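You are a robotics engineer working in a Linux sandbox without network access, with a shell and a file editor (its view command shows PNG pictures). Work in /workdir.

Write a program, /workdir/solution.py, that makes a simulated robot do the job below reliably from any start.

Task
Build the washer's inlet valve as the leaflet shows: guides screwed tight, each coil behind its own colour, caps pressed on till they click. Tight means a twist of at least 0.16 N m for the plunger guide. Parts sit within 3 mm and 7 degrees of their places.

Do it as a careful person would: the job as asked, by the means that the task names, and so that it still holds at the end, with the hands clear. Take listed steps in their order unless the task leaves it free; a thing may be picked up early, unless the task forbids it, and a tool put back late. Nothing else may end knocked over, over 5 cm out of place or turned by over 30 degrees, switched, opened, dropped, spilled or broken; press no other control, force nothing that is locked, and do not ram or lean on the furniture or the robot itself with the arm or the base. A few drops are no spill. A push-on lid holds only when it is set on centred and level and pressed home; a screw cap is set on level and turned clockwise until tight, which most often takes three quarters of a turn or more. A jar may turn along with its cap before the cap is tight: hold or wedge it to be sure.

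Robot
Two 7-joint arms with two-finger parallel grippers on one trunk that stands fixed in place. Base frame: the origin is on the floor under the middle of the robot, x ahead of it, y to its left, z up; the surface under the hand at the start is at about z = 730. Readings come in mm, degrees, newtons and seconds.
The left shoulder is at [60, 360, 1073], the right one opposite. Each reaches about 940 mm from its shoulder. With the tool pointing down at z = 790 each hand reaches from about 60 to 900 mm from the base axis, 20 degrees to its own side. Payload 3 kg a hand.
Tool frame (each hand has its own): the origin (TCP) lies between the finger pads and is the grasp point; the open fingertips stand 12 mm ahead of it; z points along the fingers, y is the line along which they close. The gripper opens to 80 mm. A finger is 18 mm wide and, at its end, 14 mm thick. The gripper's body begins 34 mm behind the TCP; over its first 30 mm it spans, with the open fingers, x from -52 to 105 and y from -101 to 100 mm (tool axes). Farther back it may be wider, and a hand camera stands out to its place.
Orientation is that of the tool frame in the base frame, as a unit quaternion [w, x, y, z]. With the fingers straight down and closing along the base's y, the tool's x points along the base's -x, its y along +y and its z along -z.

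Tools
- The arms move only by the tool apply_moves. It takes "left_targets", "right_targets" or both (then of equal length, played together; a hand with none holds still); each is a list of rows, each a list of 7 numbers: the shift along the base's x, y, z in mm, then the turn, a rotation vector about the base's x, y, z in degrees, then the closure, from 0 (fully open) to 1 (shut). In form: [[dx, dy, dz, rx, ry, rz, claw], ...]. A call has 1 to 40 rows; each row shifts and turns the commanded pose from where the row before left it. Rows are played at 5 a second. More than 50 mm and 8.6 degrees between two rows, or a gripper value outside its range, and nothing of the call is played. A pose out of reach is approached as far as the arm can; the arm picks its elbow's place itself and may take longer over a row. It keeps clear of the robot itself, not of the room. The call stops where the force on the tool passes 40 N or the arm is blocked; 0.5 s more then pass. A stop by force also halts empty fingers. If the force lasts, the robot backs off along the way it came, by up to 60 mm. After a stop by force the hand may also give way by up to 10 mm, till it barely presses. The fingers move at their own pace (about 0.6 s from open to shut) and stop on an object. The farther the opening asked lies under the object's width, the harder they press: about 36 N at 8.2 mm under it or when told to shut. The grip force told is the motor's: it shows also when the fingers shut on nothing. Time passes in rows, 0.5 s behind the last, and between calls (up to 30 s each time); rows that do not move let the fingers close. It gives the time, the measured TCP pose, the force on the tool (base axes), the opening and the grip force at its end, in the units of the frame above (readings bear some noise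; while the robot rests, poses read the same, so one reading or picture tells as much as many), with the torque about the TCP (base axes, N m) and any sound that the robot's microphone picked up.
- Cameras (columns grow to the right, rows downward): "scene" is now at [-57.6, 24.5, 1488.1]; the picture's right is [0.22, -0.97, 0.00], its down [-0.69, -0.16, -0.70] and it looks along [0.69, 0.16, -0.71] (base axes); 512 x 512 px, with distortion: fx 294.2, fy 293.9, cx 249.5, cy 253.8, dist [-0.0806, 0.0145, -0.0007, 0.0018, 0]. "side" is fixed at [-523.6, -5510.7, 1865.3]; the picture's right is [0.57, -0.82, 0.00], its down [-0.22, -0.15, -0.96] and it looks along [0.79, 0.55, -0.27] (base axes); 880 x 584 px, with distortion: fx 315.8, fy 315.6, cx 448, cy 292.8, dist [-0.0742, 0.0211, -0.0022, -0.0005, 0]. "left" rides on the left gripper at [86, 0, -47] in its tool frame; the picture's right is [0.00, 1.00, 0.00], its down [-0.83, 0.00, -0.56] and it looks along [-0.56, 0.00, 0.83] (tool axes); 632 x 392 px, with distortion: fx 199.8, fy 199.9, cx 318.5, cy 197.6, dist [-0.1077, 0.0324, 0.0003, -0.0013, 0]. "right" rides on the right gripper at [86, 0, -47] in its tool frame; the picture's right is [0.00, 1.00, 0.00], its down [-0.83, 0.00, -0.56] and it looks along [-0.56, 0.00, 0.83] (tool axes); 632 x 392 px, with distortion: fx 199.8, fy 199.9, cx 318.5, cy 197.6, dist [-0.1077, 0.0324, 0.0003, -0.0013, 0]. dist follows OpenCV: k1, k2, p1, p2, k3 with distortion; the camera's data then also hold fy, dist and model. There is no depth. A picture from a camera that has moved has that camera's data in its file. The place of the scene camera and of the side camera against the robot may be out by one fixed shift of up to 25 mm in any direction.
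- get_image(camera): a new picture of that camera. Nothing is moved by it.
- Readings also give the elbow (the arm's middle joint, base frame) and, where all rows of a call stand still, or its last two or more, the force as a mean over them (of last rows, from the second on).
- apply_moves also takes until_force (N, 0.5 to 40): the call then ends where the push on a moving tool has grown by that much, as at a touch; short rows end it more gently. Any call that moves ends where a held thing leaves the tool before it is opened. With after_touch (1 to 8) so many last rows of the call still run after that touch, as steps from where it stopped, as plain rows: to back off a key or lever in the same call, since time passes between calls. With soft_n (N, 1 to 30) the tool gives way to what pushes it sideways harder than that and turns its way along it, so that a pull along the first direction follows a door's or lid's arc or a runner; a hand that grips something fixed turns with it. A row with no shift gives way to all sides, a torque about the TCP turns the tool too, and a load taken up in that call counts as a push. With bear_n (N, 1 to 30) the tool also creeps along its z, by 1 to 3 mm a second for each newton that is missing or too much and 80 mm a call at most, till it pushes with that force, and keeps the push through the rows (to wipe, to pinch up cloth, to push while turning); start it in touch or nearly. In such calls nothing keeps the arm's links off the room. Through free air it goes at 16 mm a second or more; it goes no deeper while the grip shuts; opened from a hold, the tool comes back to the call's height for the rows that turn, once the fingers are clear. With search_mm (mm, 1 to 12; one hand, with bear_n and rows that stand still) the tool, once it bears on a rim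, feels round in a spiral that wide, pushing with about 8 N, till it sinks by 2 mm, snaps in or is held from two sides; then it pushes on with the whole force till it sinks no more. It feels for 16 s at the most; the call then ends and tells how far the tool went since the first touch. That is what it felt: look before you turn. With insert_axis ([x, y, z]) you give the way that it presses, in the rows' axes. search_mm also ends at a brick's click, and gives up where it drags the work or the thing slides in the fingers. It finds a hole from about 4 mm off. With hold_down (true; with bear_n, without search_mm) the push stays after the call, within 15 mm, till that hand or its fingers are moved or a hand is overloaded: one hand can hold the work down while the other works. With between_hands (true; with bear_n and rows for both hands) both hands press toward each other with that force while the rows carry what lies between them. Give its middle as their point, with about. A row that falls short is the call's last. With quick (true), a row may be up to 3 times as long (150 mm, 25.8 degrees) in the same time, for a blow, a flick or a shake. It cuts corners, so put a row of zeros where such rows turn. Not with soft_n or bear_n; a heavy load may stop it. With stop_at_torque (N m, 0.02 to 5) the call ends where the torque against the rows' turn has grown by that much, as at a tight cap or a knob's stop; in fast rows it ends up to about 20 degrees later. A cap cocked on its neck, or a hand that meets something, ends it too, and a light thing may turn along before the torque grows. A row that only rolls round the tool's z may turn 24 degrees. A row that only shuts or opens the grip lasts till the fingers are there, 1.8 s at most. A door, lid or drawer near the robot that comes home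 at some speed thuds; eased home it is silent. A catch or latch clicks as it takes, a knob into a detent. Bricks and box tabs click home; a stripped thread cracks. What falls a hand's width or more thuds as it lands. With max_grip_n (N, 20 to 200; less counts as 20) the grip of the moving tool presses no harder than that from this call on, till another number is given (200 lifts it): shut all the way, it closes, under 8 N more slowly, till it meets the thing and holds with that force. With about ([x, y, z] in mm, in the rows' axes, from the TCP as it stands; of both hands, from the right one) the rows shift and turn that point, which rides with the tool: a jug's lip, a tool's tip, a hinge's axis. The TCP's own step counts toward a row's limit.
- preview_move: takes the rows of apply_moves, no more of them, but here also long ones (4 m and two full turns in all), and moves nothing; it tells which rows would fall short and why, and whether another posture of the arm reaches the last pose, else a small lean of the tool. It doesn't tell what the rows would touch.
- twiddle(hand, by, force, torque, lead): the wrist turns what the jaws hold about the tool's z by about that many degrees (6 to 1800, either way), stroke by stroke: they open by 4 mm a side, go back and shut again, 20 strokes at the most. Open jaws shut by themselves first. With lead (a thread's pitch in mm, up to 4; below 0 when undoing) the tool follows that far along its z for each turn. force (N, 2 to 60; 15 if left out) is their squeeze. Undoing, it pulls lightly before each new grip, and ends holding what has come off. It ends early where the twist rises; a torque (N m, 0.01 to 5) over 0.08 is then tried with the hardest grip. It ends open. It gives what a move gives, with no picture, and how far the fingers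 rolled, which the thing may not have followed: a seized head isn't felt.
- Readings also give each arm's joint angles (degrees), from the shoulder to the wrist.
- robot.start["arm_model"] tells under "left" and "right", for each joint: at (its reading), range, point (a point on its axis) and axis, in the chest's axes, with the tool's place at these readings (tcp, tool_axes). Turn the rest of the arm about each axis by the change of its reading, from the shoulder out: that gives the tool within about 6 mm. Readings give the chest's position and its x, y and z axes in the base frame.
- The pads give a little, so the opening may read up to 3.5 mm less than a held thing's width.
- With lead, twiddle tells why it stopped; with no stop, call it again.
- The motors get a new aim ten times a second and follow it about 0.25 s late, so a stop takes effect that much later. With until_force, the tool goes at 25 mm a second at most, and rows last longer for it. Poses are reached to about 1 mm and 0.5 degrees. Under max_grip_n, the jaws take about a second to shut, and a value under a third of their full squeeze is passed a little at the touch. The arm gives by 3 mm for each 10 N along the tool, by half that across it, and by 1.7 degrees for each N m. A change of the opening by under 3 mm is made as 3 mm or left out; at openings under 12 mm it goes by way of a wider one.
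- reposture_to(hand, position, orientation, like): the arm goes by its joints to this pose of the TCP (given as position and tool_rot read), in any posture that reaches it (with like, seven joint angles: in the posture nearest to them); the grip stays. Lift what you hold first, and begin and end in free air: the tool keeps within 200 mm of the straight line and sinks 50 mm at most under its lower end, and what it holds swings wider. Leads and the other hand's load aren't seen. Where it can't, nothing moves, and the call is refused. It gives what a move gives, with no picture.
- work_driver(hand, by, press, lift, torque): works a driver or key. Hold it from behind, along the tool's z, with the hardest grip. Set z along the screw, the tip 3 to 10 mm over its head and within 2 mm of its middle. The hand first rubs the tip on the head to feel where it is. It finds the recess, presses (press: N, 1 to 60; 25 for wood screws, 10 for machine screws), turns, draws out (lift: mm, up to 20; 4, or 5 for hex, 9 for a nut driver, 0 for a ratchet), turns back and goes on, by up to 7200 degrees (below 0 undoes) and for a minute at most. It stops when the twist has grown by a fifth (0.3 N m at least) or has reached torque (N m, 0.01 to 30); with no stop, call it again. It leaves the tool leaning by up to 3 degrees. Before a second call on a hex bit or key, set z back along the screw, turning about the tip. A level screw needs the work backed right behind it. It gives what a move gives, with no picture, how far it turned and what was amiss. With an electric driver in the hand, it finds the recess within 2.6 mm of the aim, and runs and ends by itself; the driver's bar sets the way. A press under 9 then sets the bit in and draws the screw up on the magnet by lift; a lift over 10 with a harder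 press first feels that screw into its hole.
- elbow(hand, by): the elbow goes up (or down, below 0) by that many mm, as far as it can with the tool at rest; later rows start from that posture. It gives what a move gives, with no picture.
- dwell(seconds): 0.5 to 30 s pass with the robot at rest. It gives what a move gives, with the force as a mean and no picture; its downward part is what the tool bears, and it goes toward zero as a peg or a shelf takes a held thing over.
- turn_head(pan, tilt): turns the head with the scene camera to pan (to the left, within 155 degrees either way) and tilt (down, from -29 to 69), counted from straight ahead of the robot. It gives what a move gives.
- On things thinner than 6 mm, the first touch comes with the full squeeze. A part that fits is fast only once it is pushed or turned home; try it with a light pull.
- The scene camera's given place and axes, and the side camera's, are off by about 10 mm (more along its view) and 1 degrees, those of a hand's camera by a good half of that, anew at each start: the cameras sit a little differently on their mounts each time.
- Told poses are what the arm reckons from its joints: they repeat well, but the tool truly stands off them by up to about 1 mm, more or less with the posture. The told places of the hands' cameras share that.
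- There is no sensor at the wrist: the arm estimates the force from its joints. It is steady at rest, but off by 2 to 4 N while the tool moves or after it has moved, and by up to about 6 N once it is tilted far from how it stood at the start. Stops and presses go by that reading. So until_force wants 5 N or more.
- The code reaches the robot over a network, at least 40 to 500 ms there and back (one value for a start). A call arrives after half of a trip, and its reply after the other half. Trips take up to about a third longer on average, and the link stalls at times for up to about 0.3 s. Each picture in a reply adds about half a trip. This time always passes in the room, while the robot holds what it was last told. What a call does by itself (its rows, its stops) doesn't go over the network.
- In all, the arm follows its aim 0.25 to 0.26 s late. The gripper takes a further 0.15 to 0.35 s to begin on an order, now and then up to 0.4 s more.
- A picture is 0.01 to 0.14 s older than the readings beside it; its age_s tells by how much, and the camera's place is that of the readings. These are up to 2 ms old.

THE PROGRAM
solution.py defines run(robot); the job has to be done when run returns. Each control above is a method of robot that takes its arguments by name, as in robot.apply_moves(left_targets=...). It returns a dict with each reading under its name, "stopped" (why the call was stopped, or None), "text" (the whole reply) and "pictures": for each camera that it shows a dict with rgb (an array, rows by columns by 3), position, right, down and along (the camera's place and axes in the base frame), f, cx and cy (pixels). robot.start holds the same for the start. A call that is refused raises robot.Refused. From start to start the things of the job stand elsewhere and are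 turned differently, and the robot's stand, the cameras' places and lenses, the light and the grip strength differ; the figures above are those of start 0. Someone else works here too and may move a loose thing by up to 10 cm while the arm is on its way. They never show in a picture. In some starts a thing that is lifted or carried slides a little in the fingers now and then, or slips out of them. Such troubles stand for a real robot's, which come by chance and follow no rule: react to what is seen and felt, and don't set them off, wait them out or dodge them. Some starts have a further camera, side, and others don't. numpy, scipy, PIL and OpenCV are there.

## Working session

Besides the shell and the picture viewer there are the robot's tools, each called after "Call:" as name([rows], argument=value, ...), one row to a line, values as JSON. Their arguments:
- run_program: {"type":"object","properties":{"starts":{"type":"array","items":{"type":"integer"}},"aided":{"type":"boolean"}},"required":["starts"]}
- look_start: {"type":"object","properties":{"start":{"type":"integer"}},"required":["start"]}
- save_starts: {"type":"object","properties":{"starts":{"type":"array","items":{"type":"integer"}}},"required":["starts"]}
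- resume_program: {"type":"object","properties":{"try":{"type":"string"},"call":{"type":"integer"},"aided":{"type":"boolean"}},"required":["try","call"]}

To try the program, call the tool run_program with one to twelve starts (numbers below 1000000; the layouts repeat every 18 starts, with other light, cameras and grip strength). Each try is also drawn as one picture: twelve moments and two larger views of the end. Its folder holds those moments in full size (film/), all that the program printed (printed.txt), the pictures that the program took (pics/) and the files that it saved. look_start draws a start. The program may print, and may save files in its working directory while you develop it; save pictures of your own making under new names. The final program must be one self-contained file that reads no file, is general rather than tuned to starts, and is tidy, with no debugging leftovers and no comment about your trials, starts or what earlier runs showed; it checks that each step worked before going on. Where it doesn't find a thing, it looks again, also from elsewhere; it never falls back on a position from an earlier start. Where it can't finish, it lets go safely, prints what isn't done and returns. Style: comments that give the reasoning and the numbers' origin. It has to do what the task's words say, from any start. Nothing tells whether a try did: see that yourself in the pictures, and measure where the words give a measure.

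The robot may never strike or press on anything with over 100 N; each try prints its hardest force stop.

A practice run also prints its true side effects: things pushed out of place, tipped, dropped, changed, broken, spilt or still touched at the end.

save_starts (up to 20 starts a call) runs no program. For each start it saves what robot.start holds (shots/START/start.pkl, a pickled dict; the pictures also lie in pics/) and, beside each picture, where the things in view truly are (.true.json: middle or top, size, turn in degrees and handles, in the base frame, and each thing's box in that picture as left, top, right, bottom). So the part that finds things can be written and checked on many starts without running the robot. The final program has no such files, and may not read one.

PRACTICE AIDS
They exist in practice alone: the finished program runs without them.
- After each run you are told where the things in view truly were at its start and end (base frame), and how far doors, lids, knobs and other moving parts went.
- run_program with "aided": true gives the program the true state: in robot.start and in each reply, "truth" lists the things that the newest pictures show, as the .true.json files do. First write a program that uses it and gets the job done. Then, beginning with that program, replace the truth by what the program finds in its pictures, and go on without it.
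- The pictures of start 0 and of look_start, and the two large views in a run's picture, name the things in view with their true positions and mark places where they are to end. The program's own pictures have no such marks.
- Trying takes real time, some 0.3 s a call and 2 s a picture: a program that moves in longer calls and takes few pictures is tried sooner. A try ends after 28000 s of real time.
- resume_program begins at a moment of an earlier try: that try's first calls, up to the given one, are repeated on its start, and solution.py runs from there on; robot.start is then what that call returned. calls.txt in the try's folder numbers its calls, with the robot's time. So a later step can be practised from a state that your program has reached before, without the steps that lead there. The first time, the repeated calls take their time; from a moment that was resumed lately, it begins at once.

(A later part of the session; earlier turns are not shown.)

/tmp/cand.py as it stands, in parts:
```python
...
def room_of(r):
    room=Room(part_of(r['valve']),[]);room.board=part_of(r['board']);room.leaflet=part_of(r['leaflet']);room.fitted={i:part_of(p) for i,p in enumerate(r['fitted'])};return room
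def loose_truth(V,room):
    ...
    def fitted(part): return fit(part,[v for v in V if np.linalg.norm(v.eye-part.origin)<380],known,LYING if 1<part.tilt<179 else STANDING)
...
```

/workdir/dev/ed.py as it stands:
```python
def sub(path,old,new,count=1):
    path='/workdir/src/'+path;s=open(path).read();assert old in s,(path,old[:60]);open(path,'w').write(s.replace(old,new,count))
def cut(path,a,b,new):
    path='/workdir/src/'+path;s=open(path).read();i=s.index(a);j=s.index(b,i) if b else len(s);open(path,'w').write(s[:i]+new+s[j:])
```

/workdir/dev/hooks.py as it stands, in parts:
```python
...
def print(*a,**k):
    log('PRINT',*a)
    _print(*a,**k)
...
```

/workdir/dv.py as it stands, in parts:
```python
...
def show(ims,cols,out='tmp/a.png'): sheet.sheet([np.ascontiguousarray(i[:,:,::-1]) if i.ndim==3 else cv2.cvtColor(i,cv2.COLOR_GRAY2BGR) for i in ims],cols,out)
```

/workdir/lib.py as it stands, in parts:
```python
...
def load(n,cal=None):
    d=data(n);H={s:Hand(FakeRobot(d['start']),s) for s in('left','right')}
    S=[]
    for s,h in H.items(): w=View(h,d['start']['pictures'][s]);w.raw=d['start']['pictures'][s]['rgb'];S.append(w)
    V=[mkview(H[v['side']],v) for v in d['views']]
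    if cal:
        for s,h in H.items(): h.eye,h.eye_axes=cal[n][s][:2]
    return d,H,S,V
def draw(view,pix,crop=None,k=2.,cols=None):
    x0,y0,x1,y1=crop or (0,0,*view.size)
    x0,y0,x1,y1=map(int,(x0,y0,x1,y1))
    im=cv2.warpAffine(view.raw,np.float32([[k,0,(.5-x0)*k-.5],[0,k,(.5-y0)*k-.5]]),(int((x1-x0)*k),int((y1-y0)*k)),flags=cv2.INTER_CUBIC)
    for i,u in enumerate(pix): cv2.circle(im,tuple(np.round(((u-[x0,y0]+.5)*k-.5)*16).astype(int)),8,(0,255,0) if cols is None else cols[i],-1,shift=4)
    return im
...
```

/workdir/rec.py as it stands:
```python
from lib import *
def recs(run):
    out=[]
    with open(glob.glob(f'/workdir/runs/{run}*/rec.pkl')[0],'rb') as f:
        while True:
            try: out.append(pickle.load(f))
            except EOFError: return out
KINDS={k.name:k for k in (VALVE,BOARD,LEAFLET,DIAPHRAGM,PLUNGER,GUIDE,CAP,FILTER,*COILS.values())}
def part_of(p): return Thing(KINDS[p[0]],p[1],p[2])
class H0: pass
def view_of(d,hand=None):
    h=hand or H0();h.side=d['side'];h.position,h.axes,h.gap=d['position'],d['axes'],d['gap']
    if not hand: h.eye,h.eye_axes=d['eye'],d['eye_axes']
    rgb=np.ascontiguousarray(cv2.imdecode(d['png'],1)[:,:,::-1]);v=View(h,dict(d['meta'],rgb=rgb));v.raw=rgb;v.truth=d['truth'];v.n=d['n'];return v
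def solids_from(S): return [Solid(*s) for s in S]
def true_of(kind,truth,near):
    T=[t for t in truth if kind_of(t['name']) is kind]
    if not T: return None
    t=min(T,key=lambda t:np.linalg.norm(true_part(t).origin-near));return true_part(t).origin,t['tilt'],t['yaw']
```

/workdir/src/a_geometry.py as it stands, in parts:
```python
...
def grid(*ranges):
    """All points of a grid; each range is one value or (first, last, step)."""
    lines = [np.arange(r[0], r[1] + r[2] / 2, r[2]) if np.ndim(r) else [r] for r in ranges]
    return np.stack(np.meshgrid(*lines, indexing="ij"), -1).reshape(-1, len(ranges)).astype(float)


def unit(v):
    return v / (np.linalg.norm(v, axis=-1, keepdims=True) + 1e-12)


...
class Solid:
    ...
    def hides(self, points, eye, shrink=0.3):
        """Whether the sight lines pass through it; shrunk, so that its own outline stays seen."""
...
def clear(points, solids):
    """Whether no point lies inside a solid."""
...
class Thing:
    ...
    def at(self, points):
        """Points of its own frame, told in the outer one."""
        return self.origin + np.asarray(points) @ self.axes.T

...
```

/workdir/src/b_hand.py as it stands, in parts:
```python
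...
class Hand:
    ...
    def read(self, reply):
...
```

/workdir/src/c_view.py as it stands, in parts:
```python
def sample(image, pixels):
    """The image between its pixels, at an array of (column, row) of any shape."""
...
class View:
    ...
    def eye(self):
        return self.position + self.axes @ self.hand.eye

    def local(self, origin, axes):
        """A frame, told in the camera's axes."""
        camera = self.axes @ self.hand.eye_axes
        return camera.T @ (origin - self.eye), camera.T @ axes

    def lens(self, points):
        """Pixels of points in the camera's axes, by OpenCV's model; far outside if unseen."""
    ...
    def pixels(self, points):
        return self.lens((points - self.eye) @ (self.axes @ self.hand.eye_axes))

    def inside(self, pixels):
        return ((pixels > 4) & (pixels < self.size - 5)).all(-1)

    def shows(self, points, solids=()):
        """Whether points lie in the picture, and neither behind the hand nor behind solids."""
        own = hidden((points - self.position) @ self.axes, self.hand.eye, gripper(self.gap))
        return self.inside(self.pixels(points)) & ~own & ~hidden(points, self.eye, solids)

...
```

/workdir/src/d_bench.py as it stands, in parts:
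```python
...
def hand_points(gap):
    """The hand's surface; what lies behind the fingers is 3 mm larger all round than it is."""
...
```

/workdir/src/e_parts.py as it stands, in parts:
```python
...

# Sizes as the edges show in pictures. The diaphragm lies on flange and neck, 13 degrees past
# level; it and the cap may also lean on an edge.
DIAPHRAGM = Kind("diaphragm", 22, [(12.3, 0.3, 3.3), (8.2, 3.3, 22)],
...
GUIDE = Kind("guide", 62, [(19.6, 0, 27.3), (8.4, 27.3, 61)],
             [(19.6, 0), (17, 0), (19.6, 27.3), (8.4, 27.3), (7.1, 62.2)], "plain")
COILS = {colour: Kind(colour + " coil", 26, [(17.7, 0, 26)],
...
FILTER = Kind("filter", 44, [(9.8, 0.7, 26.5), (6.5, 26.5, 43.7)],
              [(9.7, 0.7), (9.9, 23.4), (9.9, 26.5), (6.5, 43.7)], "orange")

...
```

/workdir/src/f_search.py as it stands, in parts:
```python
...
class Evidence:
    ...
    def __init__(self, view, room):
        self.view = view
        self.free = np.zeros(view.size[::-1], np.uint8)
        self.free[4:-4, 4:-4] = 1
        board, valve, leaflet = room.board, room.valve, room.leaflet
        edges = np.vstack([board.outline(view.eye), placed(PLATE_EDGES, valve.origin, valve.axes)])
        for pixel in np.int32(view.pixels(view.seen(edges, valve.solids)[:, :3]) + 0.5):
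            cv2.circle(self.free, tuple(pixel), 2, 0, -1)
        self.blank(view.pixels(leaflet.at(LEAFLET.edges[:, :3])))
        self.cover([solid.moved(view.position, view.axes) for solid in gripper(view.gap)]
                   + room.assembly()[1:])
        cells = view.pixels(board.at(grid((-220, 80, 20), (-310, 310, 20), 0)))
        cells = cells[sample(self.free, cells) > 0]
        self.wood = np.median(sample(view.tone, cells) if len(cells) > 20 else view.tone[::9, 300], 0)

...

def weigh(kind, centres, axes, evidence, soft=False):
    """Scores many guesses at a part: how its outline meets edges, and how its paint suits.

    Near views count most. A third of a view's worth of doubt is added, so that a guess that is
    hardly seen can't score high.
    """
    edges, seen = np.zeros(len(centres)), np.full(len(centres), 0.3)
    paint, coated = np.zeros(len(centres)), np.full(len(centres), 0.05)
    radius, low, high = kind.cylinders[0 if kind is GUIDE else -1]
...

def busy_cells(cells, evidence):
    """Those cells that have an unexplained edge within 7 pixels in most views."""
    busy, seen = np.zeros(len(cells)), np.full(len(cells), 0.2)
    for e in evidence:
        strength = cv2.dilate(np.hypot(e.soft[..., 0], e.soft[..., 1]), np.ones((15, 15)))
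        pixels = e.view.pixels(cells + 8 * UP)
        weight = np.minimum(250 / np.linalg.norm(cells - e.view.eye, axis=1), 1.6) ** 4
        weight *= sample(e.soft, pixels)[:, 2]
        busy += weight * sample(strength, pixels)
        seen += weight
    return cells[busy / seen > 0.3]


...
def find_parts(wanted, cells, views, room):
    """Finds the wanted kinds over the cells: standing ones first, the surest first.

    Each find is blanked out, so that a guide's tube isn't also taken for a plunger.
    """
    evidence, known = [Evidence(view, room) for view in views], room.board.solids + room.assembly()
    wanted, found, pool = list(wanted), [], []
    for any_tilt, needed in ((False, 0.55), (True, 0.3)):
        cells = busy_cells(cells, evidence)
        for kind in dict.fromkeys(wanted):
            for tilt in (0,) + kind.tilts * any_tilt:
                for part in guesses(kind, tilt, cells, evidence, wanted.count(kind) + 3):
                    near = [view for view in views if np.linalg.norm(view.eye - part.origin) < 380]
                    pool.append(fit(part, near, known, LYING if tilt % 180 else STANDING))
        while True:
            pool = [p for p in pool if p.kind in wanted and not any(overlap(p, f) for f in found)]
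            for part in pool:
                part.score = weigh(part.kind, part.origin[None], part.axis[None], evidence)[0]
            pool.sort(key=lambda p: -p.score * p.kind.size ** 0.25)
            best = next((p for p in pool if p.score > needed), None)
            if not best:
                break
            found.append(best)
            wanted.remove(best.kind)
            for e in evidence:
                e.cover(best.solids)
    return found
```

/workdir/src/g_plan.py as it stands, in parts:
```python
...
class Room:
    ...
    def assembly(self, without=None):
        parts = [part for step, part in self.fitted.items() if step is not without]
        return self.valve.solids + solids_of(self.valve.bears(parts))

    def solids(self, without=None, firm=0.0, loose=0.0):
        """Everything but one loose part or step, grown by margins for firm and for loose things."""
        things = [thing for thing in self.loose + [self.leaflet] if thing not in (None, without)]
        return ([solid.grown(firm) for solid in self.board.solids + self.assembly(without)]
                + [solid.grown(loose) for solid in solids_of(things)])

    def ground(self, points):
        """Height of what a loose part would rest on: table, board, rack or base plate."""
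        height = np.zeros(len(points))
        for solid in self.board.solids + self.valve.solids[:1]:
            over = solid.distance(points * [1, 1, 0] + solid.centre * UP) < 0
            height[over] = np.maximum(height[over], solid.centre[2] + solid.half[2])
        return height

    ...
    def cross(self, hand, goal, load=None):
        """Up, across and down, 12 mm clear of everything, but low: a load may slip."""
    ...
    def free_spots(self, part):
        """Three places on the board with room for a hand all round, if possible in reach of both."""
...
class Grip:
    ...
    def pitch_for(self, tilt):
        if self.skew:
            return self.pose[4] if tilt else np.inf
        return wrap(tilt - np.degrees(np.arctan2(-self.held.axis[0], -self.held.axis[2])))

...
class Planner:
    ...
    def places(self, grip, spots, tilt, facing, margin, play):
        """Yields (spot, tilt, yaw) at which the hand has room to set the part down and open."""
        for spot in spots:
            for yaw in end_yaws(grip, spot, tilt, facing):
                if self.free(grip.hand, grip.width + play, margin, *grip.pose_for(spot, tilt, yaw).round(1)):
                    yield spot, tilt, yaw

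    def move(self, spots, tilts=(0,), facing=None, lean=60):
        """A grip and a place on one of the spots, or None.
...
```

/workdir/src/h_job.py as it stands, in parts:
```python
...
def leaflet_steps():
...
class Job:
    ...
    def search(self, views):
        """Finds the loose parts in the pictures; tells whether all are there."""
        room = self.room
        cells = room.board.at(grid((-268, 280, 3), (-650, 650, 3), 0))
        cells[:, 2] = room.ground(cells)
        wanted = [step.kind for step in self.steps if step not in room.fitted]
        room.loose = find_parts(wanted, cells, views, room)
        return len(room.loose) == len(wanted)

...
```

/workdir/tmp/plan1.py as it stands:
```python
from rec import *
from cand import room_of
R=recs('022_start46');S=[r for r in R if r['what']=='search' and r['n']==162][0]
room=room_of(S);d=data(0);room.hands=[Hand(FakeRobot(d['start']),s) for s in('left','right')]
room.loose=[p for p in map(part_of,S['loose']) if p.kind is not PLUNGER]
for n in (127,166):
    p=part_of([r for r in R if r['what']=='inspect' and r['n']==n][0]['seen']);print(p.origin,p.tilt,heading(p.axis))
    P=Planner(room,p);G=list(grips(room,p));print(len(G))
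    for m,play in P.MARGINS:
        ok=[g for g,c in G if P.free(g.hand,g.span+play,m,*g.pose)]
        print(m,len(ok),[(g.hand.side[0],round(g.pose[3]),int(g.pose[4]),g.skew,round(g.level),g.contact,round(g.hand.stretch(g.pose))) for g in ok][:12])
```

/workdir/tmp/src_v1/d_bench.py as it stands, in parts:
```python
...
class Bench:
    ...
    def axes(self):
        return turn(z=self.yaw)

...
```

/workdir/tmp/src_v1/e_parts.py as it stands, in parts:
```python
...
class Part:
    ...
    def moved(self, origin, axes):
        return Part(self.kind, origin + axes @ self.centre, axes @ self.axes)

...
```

```bash
cd /workdir && cat >> tmp/plan1.py <<'E'
    P.reached=lambda *a:True
    spots=list(room.free_spots(p));m=P.move(spots,(-90,90));print(m and (m[0].pose,m[0].skew,m[1]))
    for g in ok[:3]: print(clear(hand_points(round(g.width+2)),g.held.solids),g.pitch_for(90),g.pitch_for(-90),[len(list(P.places(g,spots,t,None,1,7))) for t in(90,-90)])
E
PYTHONPATH=$PYTHONPATH:tmp python3 tmp/plan1.py | cut -c1-200 | grep -v "^[137] "; ls runs/022_start46; head -c 600 runs/022_start46/calls.txt; python3 - <<'E'
import pickle,glob
for f in sorted(glob.glob('/workdir/shots/*/start.pkl'))[:6]:
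    s=pickle.load(open(f,'rb'));print(f,s['chest position'],s['arm_model']['left']['point'][0],s['arm_model']['left']['range'][6])
E
```

```text
[814.97   6.76 735.57] 90.25515728783735 148.67844431761154
1183
None
True 18.0 18.0 [0, 0]
True 18.0 18.0 [0, 0]
True 18.0 18.0 [0, 0]
[816.13   7.2  734.58] 87.61655879132924 151.03878348033084
1181
(array([ 810.62,   10.25,  746.69, -208.96,   27.  ]), 0, (array([525.83,   5.05, 740.35]), -90, -135))
True 20.383441208670774 -159.61655879132923 [52, 0]
True 23.383441208670774 -156.61655879132923 [52, 0]
True 26.383441208670774 -153.61655879132923 [51, 0]
calls.txt
film
film.png
log.txt
moves.txt
pics
printed.txt
rec.pkl
solution.py
1 6.2 s apply_moves
2 10.5 s apply_moves
3 10.6 s get_image
4 15.6 s apply_moves
5 15.8 s get_image
6 19.1 s apply_moves
7 19.3 s get_image
8 21.9 s apply_moves
9 22.0 s get_image
10 24.6 s apply_moves
11 24.7 s get_image
12 27.7 s apply_moves
13 27.9 s get_image
14 30.4 s apply_moves
15 30.6 s get_image
16 33.1 s apply_moves
17 33.3 s get_image
18 36.5 s apply_moves
19 42.1 s apply_moves
20 42.3 s get_image
21 47.3 s apply_moves
22 47.4 s get_image
23 51.8 s apply_moves
24 52.0 s get_image
25 54.6 s apply_moves
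26 54.7 s get_image
27 57.3 s apply_moves
28 57.5 s get_image
29 60.5 s apply_move/workdir/shots/0/start.pkl [-0.2, 0.0, 1072.8] [60.0, 360.0, 0.0] [-209.0, 119.0]
/workdir/shots/1/start.pkl [0.0, -0.0, 1073.0] [60.0, 360.0, 0.0] [-209.0, 119.0]
/workdir/shots/10/start.pkl [0.1, 0.1, 1073.0] [60.0, 360.0, 0.0] [-209.0, 119.0]
/workdir/shots/11/start.pkl [0.0, 0.1, 1072.9] [60.0, 360.0, 0.0] [-209.0, 119.0]
/workdir/shots/12/start.pkl [0.2, -0.0, 1073.0] [60.0, 360.0, 0.0] [-209.0, 119.0]
/workdir/shots/13/start.pkl [-0.1, -0.0, 1073.1] [60.0, 360.0, 0.0] [-209.0, 119.0]
```

```bash
cd /workdir && sleep 60; pgrep -f cand.py; cat > tmp/cand2.py <<'E'
import pickle,glob,numpy as np
np.set_printoptions(precision=2,suppress=True,linewidth=200)
C=[(f[9:-4],)+c for f in sorted(glob.glob('tmp/cand_*.pkl')) for c in pickle.load(open(f,'rb'))]
def parts(F):
    e=np.zeros(3);s=np.zeros(3);p=0;c=.05
    for f in F:
        w=min(250/f['d'],1.6)**2;con=np.abs(f['o'][:,5])>.5
        for i,m in enumerate((np.ones(36,bool),~con,con)): e[i]+=w*f['a'][m].sum()/36;s[i]+=w*f['free'][m].sum()/36
        p+=w*(f['paint']*f['coat']).mean();c+=w*f['coat'].mean()
    return e,s,p/c
def old(F): e,s,p=parts(F);return e[0]/(s[0]+.3)*min(.4+1.5*p,1)
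def both(F,k=.05):
    e,s,p=parts(F);r,c=np.maximum(e[1:]/(s[1:]+.3*s[1:]/(s[0]+1e-9)+k),0);return (r*c)**.5*min(.4+1.5*p,1)
def worst(F):
    """support in the weakest picture direction"""
    tot=0;W=.3;p=0;c=.05
    for f in F:
        w=min(250/f['d'],1.6)**2;ang=np.arctan2(f['dirs'][:,1],f['dirs'][:,0])
        u=np.exp(2j*ang);a=f['a'];fr=f['free']
        ts=np.exp(2j*np.radians(np.arange(0,180,22.5)));k=((1+(u[:,None]*ts.conj()).real)/2)**2
        sup=(a@k+.0)/(fr@k+.5);tot+=w*fr.mean()*sup.min();W+=w*fr.mean()
        p+=w*(f['paint']*f['coat']).mean();c+=w*f['coat'].mean()
    return tot/W*min(.4+1.5*p/c,1)
if __name__=='__main__':
  for name,fn in (('old',old),('both',both),('worst',worst),('mix',lambda F:(old(F)+worst(F))/2)):
    print('==',name)
    for kind in ('diaphragm','plunger','guide','coil','cap','filter'):
        T=sorted((round(fn(c[5]),2),c[0][4:],int(c[4])) for c in C if c[1] and kind in c[2]);N=sorted(((round(fn(c[5]),2),tuple(int(x) for x in c[3][:2]),int(c[4])) for c in C if not c[1] and kind in c[2]),reverse=True)
        print(kind[:4],len(T),'T',[float(t[0]) for t in T[:9]],'med',T[len(T)//2][0],'| F',[float(n[0]) for n in N[:8]], T[0][1:],N[0][1:] if N else '')
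E
python3 tmp/cand2.py
```

```text
== old
diap 36 T [0.53, 0.53, 0.55, 0.55, 0.58, 0.64, 0.65, 0.66, 0.67] med 0.73 | F [0.33, 0.33, 0.31, 0.31, 0.31, 0.31, 0.3, 0.29] ('start40_34', 37) ((169, 266), 35)
plun 42 T [0.35, 0.37, 0.41, 0.43, 0.48, 0.48, 0.48, 0.52, 0.52] med 0.59 | F [0.47, 0.45, 0.43, 0.43, 0.42, 0.41, 0.4, 0.4] ('start45_34', 86) ((38, 165), 90)
guid 53 T [0.47, 0.48, 0.49, 0.52, 0.52, 0.52, 0.52, 0.53, 0.53] med 0.64 | F [0.39, 0.38, 0.38, 0.38, 0.37, 0.37, 0.37, 0.37] ('start40_34', 90) ((-244, 333), 86)
coil 69 T [0.52, 0.68, 0.7, 0.7, 0.7, 0.71, 0.71, 0.71, 0.71] med 0.74 | F [0.34, 0.31, 0.3, 0.3, 0.3, 0.3, 0.29, 0.29] ('start51_522', 0) ((-261, 312), 81)
cap 72 T [0.7, 0.7, 0.7, 0.7, 0.71, 0.71, 0.71, 0.71, 0.71] med 0.74 | F [0.33, 0.28, 0.28, 0.28, 0.28, 0.27, 0.27, 0.27] ('start36_170', 0) ((217, 274), 87)
filt 26 T [0.0, 0.46, 0.47, 0.47, 0.48, 0.48, 0.51, 0.51, 0.52] med 0.56 | F [] ('start43_674', 90) 
== both
diap 36 T [0.37, 0.52, 0.53, 0.54, 0.55, 0.55, 0.55, 0.56, 0.6] med 0.64 | F [0.32, 0.29, 0.27, 0.26, 0.26, 0.26, 0.24, 0.24] ('start37_34', 0) ((176, 267), 102)
plun 42 T [0.22, 0.35, 0.35, 0.37, 0.39, 0.39, 0.41, 0.41, 0.42] med 0.57 | F [0.4, 0.39, 0.38, 0.37, 0.37, 0.35, 0.34, 0.33] ('start45_34', 86) ((38, 165), 90)
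guid 53 T [0.48, 0.48, 0.49, 0.49, 0.49, 0.51, 0.52, 0.52, 0.52] med 0.6 | F [0.32, 0.31, 0.3, 0.29, 0.28, 0.26, 0.24, 0.24] ('start40_34', 90) ((212, 261), 107)
coil 69 T [0.49, 0.51, 0.53, 0.54, 0.55, 0.56, 0.56, 0.57, 0.57] med 0.63 | F [0.24, 0.23, 0.22, 0.22, 0.22, 0.22, 0.21, 0.21] ('start51_522', 0) ((-18, -605), 90)
cap 72 T [0.65, 0.65, 0.65, 0.66, 0.66, 0.67, 0.67, 0.68, 0.68] med 0.72 | F [0.27, 0.23, 0.22, 0.21, 0.21, 0.21, 0.2, 0.19] ('start36_170', 0) ((151, 238), 34)
filt 26 T [0.0, 0.46, 0.47, 0.47, 0.47, 0.49, 0.51, 0.51, 0.53] med 0.56 | F [] ('start43_674', 90) 
== worst
diap 36 T [0.38, 0.4, 0.4, 0.41, 0.45, 0.47, 0.51, 0.51, 0.54] med 0.59 | F [0.17, 0.15, 0.15, 0.15, 0.14, 0.14, 0.13, 0.13] ('start50_34', 31) ((-19, -599), 103)
plun 42 T [0.1, 0.11, 0.16, 0.19, 0.23, 0.28, 0.28, 0.29, 0.29] med 0.44 | F [0.27, 0.25, 0.25, 0.24, 0.22, 0.21, 0.21, 0.21] ('start45_34', 86) ((38, 165), 90)
guid 53 T [0.37, 0.38, 0.38, 0.39, 0.39, 0.39, 0.41, 0.41, 0.41] med 0.55 | F [0.15, 0.15, 0.15, 0.15, 0.15, 0.15, 0.14, 0.14] ('start36_170', 89) ((58, 625), 0)
coil 69 T [0.26, 0.52, 0.56, 0.56, 0.56, 0.57, 0.57, 0.57, 0.58] med 0.62 | F [0.13, 0.13, 0.13, 0.13, 0.13, 0.12, 0.12, 0.12] ('start51_522', 0) ((-30, -614), 0)
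cap 72 T [0.58, 0.59, 0.59, 0.6, 0.6, 0.6, 0.6, 0.61, 0.61] med 0.64 | F [0.15, 0.15, 0.14, 0.14, 0.13, 0.13, 0.12, 0.12] ('start44_34', 0) ((-4, -596), 35)
filt 26 T [0.0, 0.27, 0.3, 0.32, 0.33, 0.34, 0.34, 0.34, 0.35] med 0.4 | F [] ('start43_674', 90) 
== mix
diap 36 T [0.45, 0.47, 0.48, 0.49, 0.5, 0.57, 0.58, 0.58, 0.59] med 0.66 | F [0.21, 0.2, 0.19, 0.19, 0.18, 0.17, 0.17, 0.17] ('start50_34', 31) ((169, 266), 35)
plun 42 T [0.23, 0.3, 0.33, 0.34, 0.35, 0.37, 0.38, 0.38, 0.38] med 0.5 | F [0.37, 0.34, 0.32, 0.32, 0.3, 0.29, 0.29, 0.28] ('start45_34', 86) ((38, 165), 90)
guid 53 T [0.43, 0.43, 0.44, 0.45, 0.45, 0.46, 0.46, 0.47, 0.47] med 0.59 | F [0.22, 0.21, 0.21, 0.21, 0.2, 0.2, 0.2, 0.2] ('start40_34', 90) ((11, -611), 89)
coil 69 T [0.39, 0.6, 0.63, 0.63, 0.63, 0.64, 0.64, 0.64, 0.64] med 0.68 | F [0.2, 0.2, 0.2, 0.18, 0.18, 0.18, 0.17, 0.17] ('start51_522', 0) ((-211, -605), 90)
cap 72 T [0.64, 0.65, 0.65, 0.65, 0.65, 0.65, 0.65, 0.66, 0.66] med 0.69 | F [0.21, 0.21, 0.21, 0.2, 0.19, 0.19, 0.19, 0.19] ('start44_34', 0) ((-193, -605), 90)
filt 26 T [0.0, 0.37, 0.39, 0.4, 0.41, 0.41, 0.43, 0.43, 0.43] med 0.48 | F [] ('start43_674', 90) 
```

```bash
cd /workdir && cat > tmp/cand3.py <<'E'
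from cand2 import *
P=[c for c in C if c[2]=='plunger']
for c in sorted([c for c in P if c[1]],key=lambda c:worst(c[5]))[:10]+sorted([c for c in P if not c[1]],key=lambda c:-worst(c[5]))[:12]:
    e,s,p=parts(c[5]);print(c[1],c[0],c[3].round(),round(c[4]),f'old {old(c[5]):.2f} worst {worst(c[5]):.2f} paint {p:.2f} seen {s[0]:.1f}',len(c[5]))
E
PYTHONPATH=$PYTHONPATH:tmp python3 tmp/cand3.py
```

```text
1 022_start45_34 [119.  48.  -6.] 87 old 0.35 worst 0.10 paint 0.60 seen 3.6 9
1 020_start36_34 [-74. 350.  -5.] 90 old 0.55 worst 0.11 paint 0.67 seen 2.4 5
1 022_start44_34 [-189.  348.   -5.] 89 old 0.52 worst 0.16 paint 0.68 seen 1.9 4
1 022_start44_34 [ 98. 169.  18.] 0 old 0.58 worst 0.19 paint 0.91 seen 3.3 8
1 022_start46_154 [125. -73.  -5.] 90 old 0.37 worst 0.23 paint 0.60 seen 1.9 4
1 022_start46_34 [-47. 344.   8.] 0 old 0.48 worst 0.28 paint 0.62 seen 3.3 5
1 022_start38_34 [-12. 290.  18.] 0 old 0.48 worst 0.28 paint 0.80 seen 3.9 7
1 022_start46_34 [125. -73.  -6.] 91 old 0.41 worst 0.29 paint 0.61 seen 4.4 8
1 020_start36_170 [  6. 369.  -4.] 91 old 0.58 worst 0.29 paint 0.73 seen 2.7 5
1 020_start37_34 [ 97. 281.  18.] 0 old 0.52 worst 0.30 paint 0.87 seen 1.5 3
0 020_start36_170 [ 38. 165.   5.] 90 old 0.47 worst 0.27 paint 0.82 seen 1.1 6
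0 020_start43_158 [-84. -64.   9.] 91 old 0.42 worst 0.25 paint 0.43 seen 2.1 9
0 020_start37_34 [-86.  64.  11.] 89 old 0.38 worst 0.25 paint 0.39 seen 4.6 13
0 020_start48_34 [-86.  64.  11.] 90 old 0.40 worst 0.24 paint 0.37 seen 5.3 13
0 022_start40_49 [-136. -602.    8.] 0 old 0.30 worst 0.22 paint 0.69 seen 0.8 2
0 022_start51_34 [-86.  64.  11.] 90 old 0.34 worst 0.21 paint 0.34 seen 5.5 13
0 022_start40_34 [-86.  64.  10.] 90 old 0.35 worst 0.21 paint 0.36 seen 5.6 13
0 022_start46_34 [-229.   30.    4.] 90 old 0.37 worst 0.21 paint 0.56 seen 4.6 8
0 020_start43_34 [-86.  64.  11.] 89 old 0.34 worst 0.20 paint 0.35 seen 5.1 13
0 022_start50_34 [-86.  64.  11.] 89 old 0.34 worst 0.20 paint 0.34 seen 4.9 13
0 020_start48_352 [ -40. -605.    8.] 0 old 0.28 worst 0.18 paint 0.57 seen 0.3 1
0 022_start46_34 [-86.  64.  11.] 90 old 0.34 worst 0.18 paint 0.36 seen 4.9 13
```

```bash
cd /workdir && cat > tmp/v2.py <<'E'
from rec import *
from cand import room_of
ims=[]
for run,n,p in (('022_start45',38,(119,48,-6)),('022_start46',162,(125,-73,-6)),('020_start36',34,(-74,350,-5)),('022_start44',34,(98,169,18)),('020_start36',170,(38,165,5)),('020_start37',34,(-86,64,11))):
    r=[r for r in recs(run) if r['what']=='search' and r['n']==n][0];room=room_of(r);P=room.board.at(p)
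    V=sorted([v for v in map(view_of,r['views']) if v.shows(P[None],room.assembly())[0]],key=lambda v:np.linalg.norm(v.eye-P))[:4]
    row=[]
    for v in V:
        u=v.pixels(P);row.append(draw(v,[u],(u[0]-45,u[1]-30,u[0]+45,u[1]+30),3.6))
    ims+=row+[row[0]*0]*(4-len(row))
show(ims,4)
E
PYTHONPATH=$PYTHONPATH:tmp python3 tmp/v2.py
```

```text
(no output)
```

View /workdir/tmp/a.png

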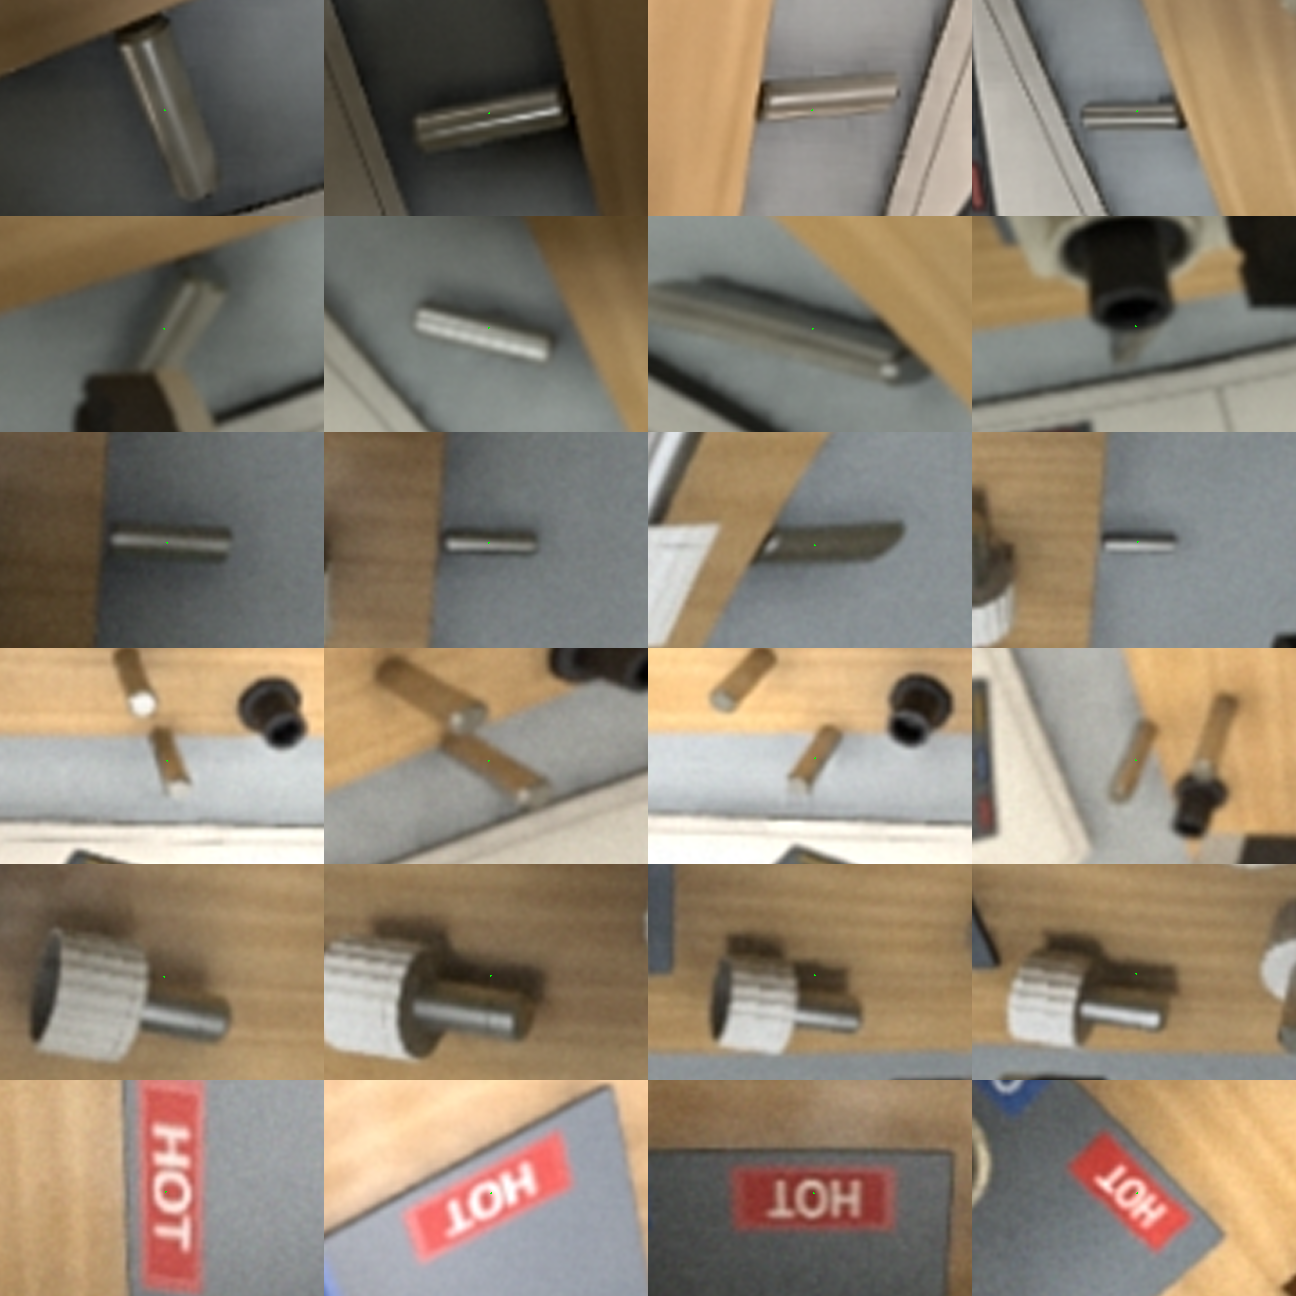

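```bash
cd /workdir && cat > tmp/cand4.py <<'E'
from cand2 import *
for kind in ('diaphragm','plunger','guide','red','blue','yellow','cap','filter'):
    T=[c for c in C if c[1] and kind in c[2] and len(c[5])];p=np.sort([parts(c[5])[2] for c in T])
    tones=[]
    for c in T:
        for f in c[5]:
            for t,w in zip(f['tone'],f['coat']):
                if w>.3 and f['d']<300: tones.append((t[0]-t[1],t[2]-t[1],t.mean()))
    print(kind,p[:6],np.median(p).round(2),np.median(tones,0),np.std(tones,0))
E
PYTHONPATH=$PYTHONPATH:tmp python3 tmp/cand4.py
```

```text
diaphragm [0.38 0.41 0.43 0.44 0.45 0.47] 0.82 [-0.04  0.12 -1.48] [0.06 0.08 0.2 ]
plunger [0.37 0.6  0.6  0.61 0.62 0.67] 0.81 [ 0.04 -0.07 -0.48] [0.08 0.12 0.22]
guide [0.51 0.52 0.52 0.52 0.53 0.54] 0.91 [-0.06  0.14 -0.23] [0.06 0.09 0.36]
red [0.79 0.8  0.81 0.81 0.81 0.82] 0.85 [ 0.59 -0.06 -1.17] [0.07 0.05 0.09]
blue [0.7  0.74 0.74 0.75 0.75 0.76] 0.79 [-0.17  0.45 -1.11] [0.06 0.11 0.13]
yellow [0.38 0.79 0.82 0.82 0.82 0.82] 0.86 [ 0.09 -0.81 -0.7 ] [0.02 0.07 0.12]
cap [0.63 0.65 0.65 0.66 0.66 0.67] 0.71 [-0.33 -0.26 -1.14] [0.11 0.07 0.19]
filter [0.44 0.69 0.7  0.73 0.75 0.75] 0.78 [ 0.43 -0.47 -0.89] [0.05 0.12 0.2 ]
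```

```bash
cd /workdir && cp -r src tmp/src_v2 && cat > tmp/e1.py <<'E'
exec(open('dev/ed.py').read())
sub('e_parts.py','''             [(19.6, 0), (17, 0), (19.6, 27.3), (8.4, 27.3), (7.1, 62.2)], "plain")''','''             [(19.6, 0), (17, 0), (19.6, 27.3), (8.4, 27.3), (7.1, 62.2)], "plain", (90, 108.5))''')
sub('e_parts.py','''(6.5, 43.7)], "orange")''','''(6.5, 43.7)], "orange", (90, 101))''')
sub('e_parts.py','''# Sizes as the edges show in pictures. The diaphragm lies on flange and neck, 13 degrees past
# level; it and the cap may also lean on an edge.''','''# Sizes as the edges show in pictures. A stepped part that lies on both its widths is tilted past
# level; a short one may also lean on an edge.''')
cut('f_search.py','def weigh(','def busy_cells','''def weakest(agreement, free, normals):
    """The agreement in the direction that has least: one long edge suits half of many outlines."""
    angles = np.radians(range(0, 360, 45))
    share = np.square((1 + normals @ np.float32([np.cos(angles), np.sin(angles)])) / 2)
    return ((agreement[:, None] @ share) / (free[:, None] @ share + 0.5)).min((1, 2))


def weigh(kind, centres, axes, evidence, rough=False):
    """Scores many guesses at a part: how its outline meets edges, and how its paint suits.

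    Near views count most. A third of a view's worth of doubt is added, so that a guess that is
    hardly seen can't score high.
    """
    edges, seen = np.zeros(len(centres)), np.full(len(centres), 0.3)
    paint, coated = np.zeros(len(centres)), np.full(len(centres), 0.05)
    radius, low, high = kind.cylinders[0 if kind is GUIDE else -1]
    side = np.float32([(radius * np.cos(a), radius * np.sin(a), low + h * (high - low))
                       for a in (-0.6, 0.6) for h in (0.3, 0.6)])
    for e in evidence:
        origin, camera = e.view.local(np.zeros(3), np.eye(3))
        middles = np.float32(origin + centres @ camera.T)
        distance = np.linalg.norm(middles, axis=1)
        use = np.flatnonzero(e.view.inside(e.view.lens(middles)) & (distance < 420))
        middles, weight = middles[use, None], np.minimum(250 / distance[use], 1.6) ** 2
        up, sight = np.float32(axes[use] @ camera.T), -unit(middles[:, 0])
        rise = np.clip((sight * up).sum(1), -1, 1)
        toward = unit(sight - rise[:, None] * up)
        frames = np.stack([toward, np.cross(up, toward), up], 1)
        outline = kind.outlines[np.int32(15.5 + np.arcsin(rise) * 30 / np.pi)]
        points = middles + outline[..., :3] @ frames
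        pixels = e.view.lens(points)
        ax, ay = np.moveaxis(unit(e.view.lens(points + outline[..., 3:] @ frames) - pixels), -1, 0)
        normals = np.stack([ay * ay - ax * ax, -2 * ax * ay], -1)
        found = sample(e.soft if rough else e.sharp, pixels)
        agreement, free = (found[..., :2] * normals).sum(-1), found[..., 2]
        if not rough:
            shown = ~e.board.hides(points.reshape(-1, 3), np.zeros(3)).reshape(free.shape)
            agreement, free = agreement * shown, free * shown
            agreement = (agreement + free * weakest(agreement, free, normals)[:, None]) / 2
        edges[use] += weight * agreement.mean(1)
        seen[use] += weight * free.mean(1)
        pixels = e.view.lens(middles + side @ frames)
        counts = sample(e.soft, pixels)[..., 2] * (weight * (1 - rise ** 2))[:, None] / len(side)
        paint[use] += (e.paint(pixels, kind.paint) * counts).sum(1)
        coated[use] += counts.sum(1)
    return edges / seen * np.minimum(0.25 + 1.4 * paint / coated, 1)


''')
sub('f_search.py','''        edges = np.vstack([board.outline''','''        self.board = board.solids[1].moved(*view.local(np.zeros(3), np.eye(3)))
        edges = np.vstack([board.outline''')
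sub('f_search.py','((False, 0.55), (True, 0.3))','((False, 0.5), (True, 0.24))')
sub('h_job.py','(-650, 650, 3)','(-590, 590, 3)')
E
python3 tmp/e1.py; cat > tmp/det2.py <<'E'
"""replays recorded searches against the truth"""
from rec import *
from cand import room_of,loose_truth
def replay(run,r,verbose=True):
    room=room_of(r);V=[view_of(d) for d in r['views']];T=loose_truth(V,room)
    wanted=[s.kind for s in leaflet_steps()]
    for p in room.fitted.values(): wanted.remove(p.kind)
    cells=room.board.at(grid((-268,280,3),(-590,590,3),0));cells[:,2]=room.ground(cells);t=time.time()
    F=find_parts(wanted,cells,V,room);loc=lambda p:tuple(int(x) for x in ((p-room.board.origin)@room.board.axes)[:2]);out=[]
    for p in F:
        m=[t for t in T if t[0] is p.kind and np.linalg.norm(t[1]-p.origin)<5]
        if not m: out.append(f'FALSE {p.kind.name}{loc(p.origin)} t{p.tilt:.0f} {p.score:.2f}')
        else:
            T=[t for t in T if t is not m[0]];dt=abs(p.tilt-m[0][2]);dt=min(dt,abs(180-p.tilt-m[0][2])) if p.kind.reversible else dt
            if p.score<.42 or dt>7: out.append(f'{p.kind.name[:4]}{loc(p.origin)} t{p.tilt:.0f}/{m[0][2]} {p.score:.2f}')
    out+=[f'MISS {t[0].name}{loc(t[1])} t{t[2]}' for t in T]
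    print(run,r['n'],f'v{len(V)} {time.time()-t:.0f}s',*out,sep=' | ',flush=True)
if __name__=='__main__':
    for spec in sys.argv[1:]:
        run,*ns=spec.split(':')
        for r in recs(run):
            if r['what']=='search' and str(r['n']) in ns: replay(run,r)
E
export PYTHONPATH=$PYTHONPATH:tmp OMP_NUM_THREADS=1
(python3 tmp/det2.py 022_start45:34:38 022_start46:34:154:355:360 022_start40:34:171:389:503 022_start44:34 022_start38:34 > tmp/o1 2>&1 &); python3 tmp/det2.py 020_start36:34:170 020_start37:34 020_start43:34:158 020_start48:34 022_start50:34 022_start51:34 022_start54:34:242 > tmp/o2 2>&1; sleep 20; cat tmp/o1 tmp/o2
```

```text
022_start45 | 34 | v16 50s | plun(119, 48) t87/90 0.24
022_start45 | 38 | v18 55s
022_start46 | 34 | v16 29s | plun(-47, 343) t0/0 0.39 | plun(125, -73) t89/90 0.36
022_start46 | 154 | v12 7s | MISS plunger(125, -72) t90
022_start46 | 355 | v12 25s
022_start46 | 360 | v14 30s
022_start40 | 34 | v16 69s | filt(-217, -353) t89/90 0.42
022_start40 | 171 | v12 30s | filt(-217, -353) t90/90 0.39
022_start40 | 389 | v12 27s | filt(-217, -353) t89/90 0.41
022_start40 | 503 | v12 22s | filt(-217, -353) t89/90 0.40
020_start36 | 34 | v16 53s | plun(-74, 348) t88/90 0.31
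020_start36 | 170 | v12 33s | filt(-233, -33) t0/0 0.39
020_start37 | 34 | v16 27s | plun(96, 281) t0/0 0.41 | diap(-261, 202) t0/0 0.39
020_start43 | 34 | v16 37s
020_start43 | 158 | v12 29s
020_start48 | 34 | v16 9s
022_start50 | 34 | v16 53s | plun(-246, 268) t0/0 0.41 | diap(-117, 342) t33/32 0.39
022_start51 | 34 | v16 51s
022_start54 | 34 | v16 47s | guid(-82, 269) t91/90 0.41 | FALSE plunger(-97, 263) t90 0.26 | MISS plunger(-74, 350) t90
022_start54 | 242 | v12 26s | filt(-234, -34) t0/0 0.38
```

```bash
cd /workdir && grep -ho "heard: [a-z ]*" runs/02*/log.txt | sort | uniq -c; grep -h "heard" runs/022*/log.txt | cut -c1-120 | head -12; grep -h "touch\b" /dev/null; for r in 38 44 45; do grep "until_force': \(28\|35\)" runs/022_start$r/moves.txt | cut -c1-100; done
```

```text
     21 heard: snap
      1 heard: thud
[495 1250s]    r apply {'until_force': 28} z 848.3 gap 0.0 F [1.1, 1.0, 3.1] M [0.25, -0.02, -0.02] STOP  22 the force o
[518 1293s]    r apply {'until_force': 28} z 848.4 gap 0.0 F [-0.3, -1.4, 3.4] M [0.03, 0.34, 0.13] STOP  22 the force o
[541 1334s]    r apply {'until_force': 28} z 848.3 gap 0.0 F [-0.6, -0.5, 2.9] M [0.02, 0.06, 0.0] STOP  21 the force on
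[461 1198s]    r apply {'until_force': 28} z 848.5 gap 0.0 F [0.2, 0.3, 2.3] M [0.13, 0.03, 0.05] STOP  23 the force on 
[486 1252s]    r apply {'until_force': 28} z 848.6 gap 0.0 F [-0.2, 0.6, 2.1] M [-0.1, 0.22, 0.03] STOP  21 the force on
[509 1296s]    r apply {'until_force': 28} z 848.3 gap 0.0 F [-2.8, -0.1, 2.0] M [-0.11, 0.06, 0.2] STOP  21 the force o
[482 1128s]    r apply {'until_force': 28} z 848.2 gap 0.0 F [-1.1, -0.4, 2.3] M [-0.05, 0.03, 0.1] STOP  22 the force o
[505 1168s]    r apply {'until_force': 28} z 848.2 gap 0.0 F [-0.3, -1.0, 0.6] M [0.24, 0.06, 0.07] STOP  20 the force o
[528 1206s]    r apply {'until_force': 28} z 848.3 gap 0.0 F [-2.2, -1.3, 4.1] M [0.0, -0.03, 0.08] STOP  22 the force o
495 1249.8 r 23 {'until_force': 28} [640.7, 145.2, 848.3] 0.0 [1.1, 1.0, 3.1] [0.25, -0.02, -0.02] [
518 1292.8 r 24 {'until_force': 28} [639.3, 81.6, 848.4] 0.0 [-0.3, -1.4, 3.4] [0.03, 0.34, 0.13] [9
541 1333.5 r 23 {'until_force': 28} [640.2, 16.5, 848.3] 0.0 [-0.6, -0.5, 2.9] [0.02, 0.06, 0.0] [0.
461 1197.7 r 24 {'until_force': 28} [642.6, 43.1, 848.5] 0.0 [0.2, 0.3, 2.3] [0.13, 0.03, 0.05] [-3.
486 1251.5 r 24 {'until_force': 28} [641.0, -20.7, 848.6] 0.0 [-0.2, 0.6, 2.1] [-0.1, 0.22, 0.03] [-
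509 1296.4 r 24 {'until_force': 28} [640.3, -84.9, 848.3] 0.0 [-2.8, -0.1, 2.0] [-0.11, 0.06, 0.2] [
482 1128.2 r 24 {'until_force': 28} [638.9, -4.2, 848.2] 0.0 [-1.1, -0.4, 2.3] [-0.05, 0.03, 0.1] [2
505 1168.0 r 24 {'until_force': 28} [639.0, -68.5, 848.2] 0.0 [-0.3, -1.0, 0.6] [0.24, 0.06, 0.07] [
528 1206.1 r 24 {'until_force': 28} [639.6, -132.2, 848.3] 0.0 [-2.2, -1.3, 4.1] [0.0, -0.03, 0.08] 
```

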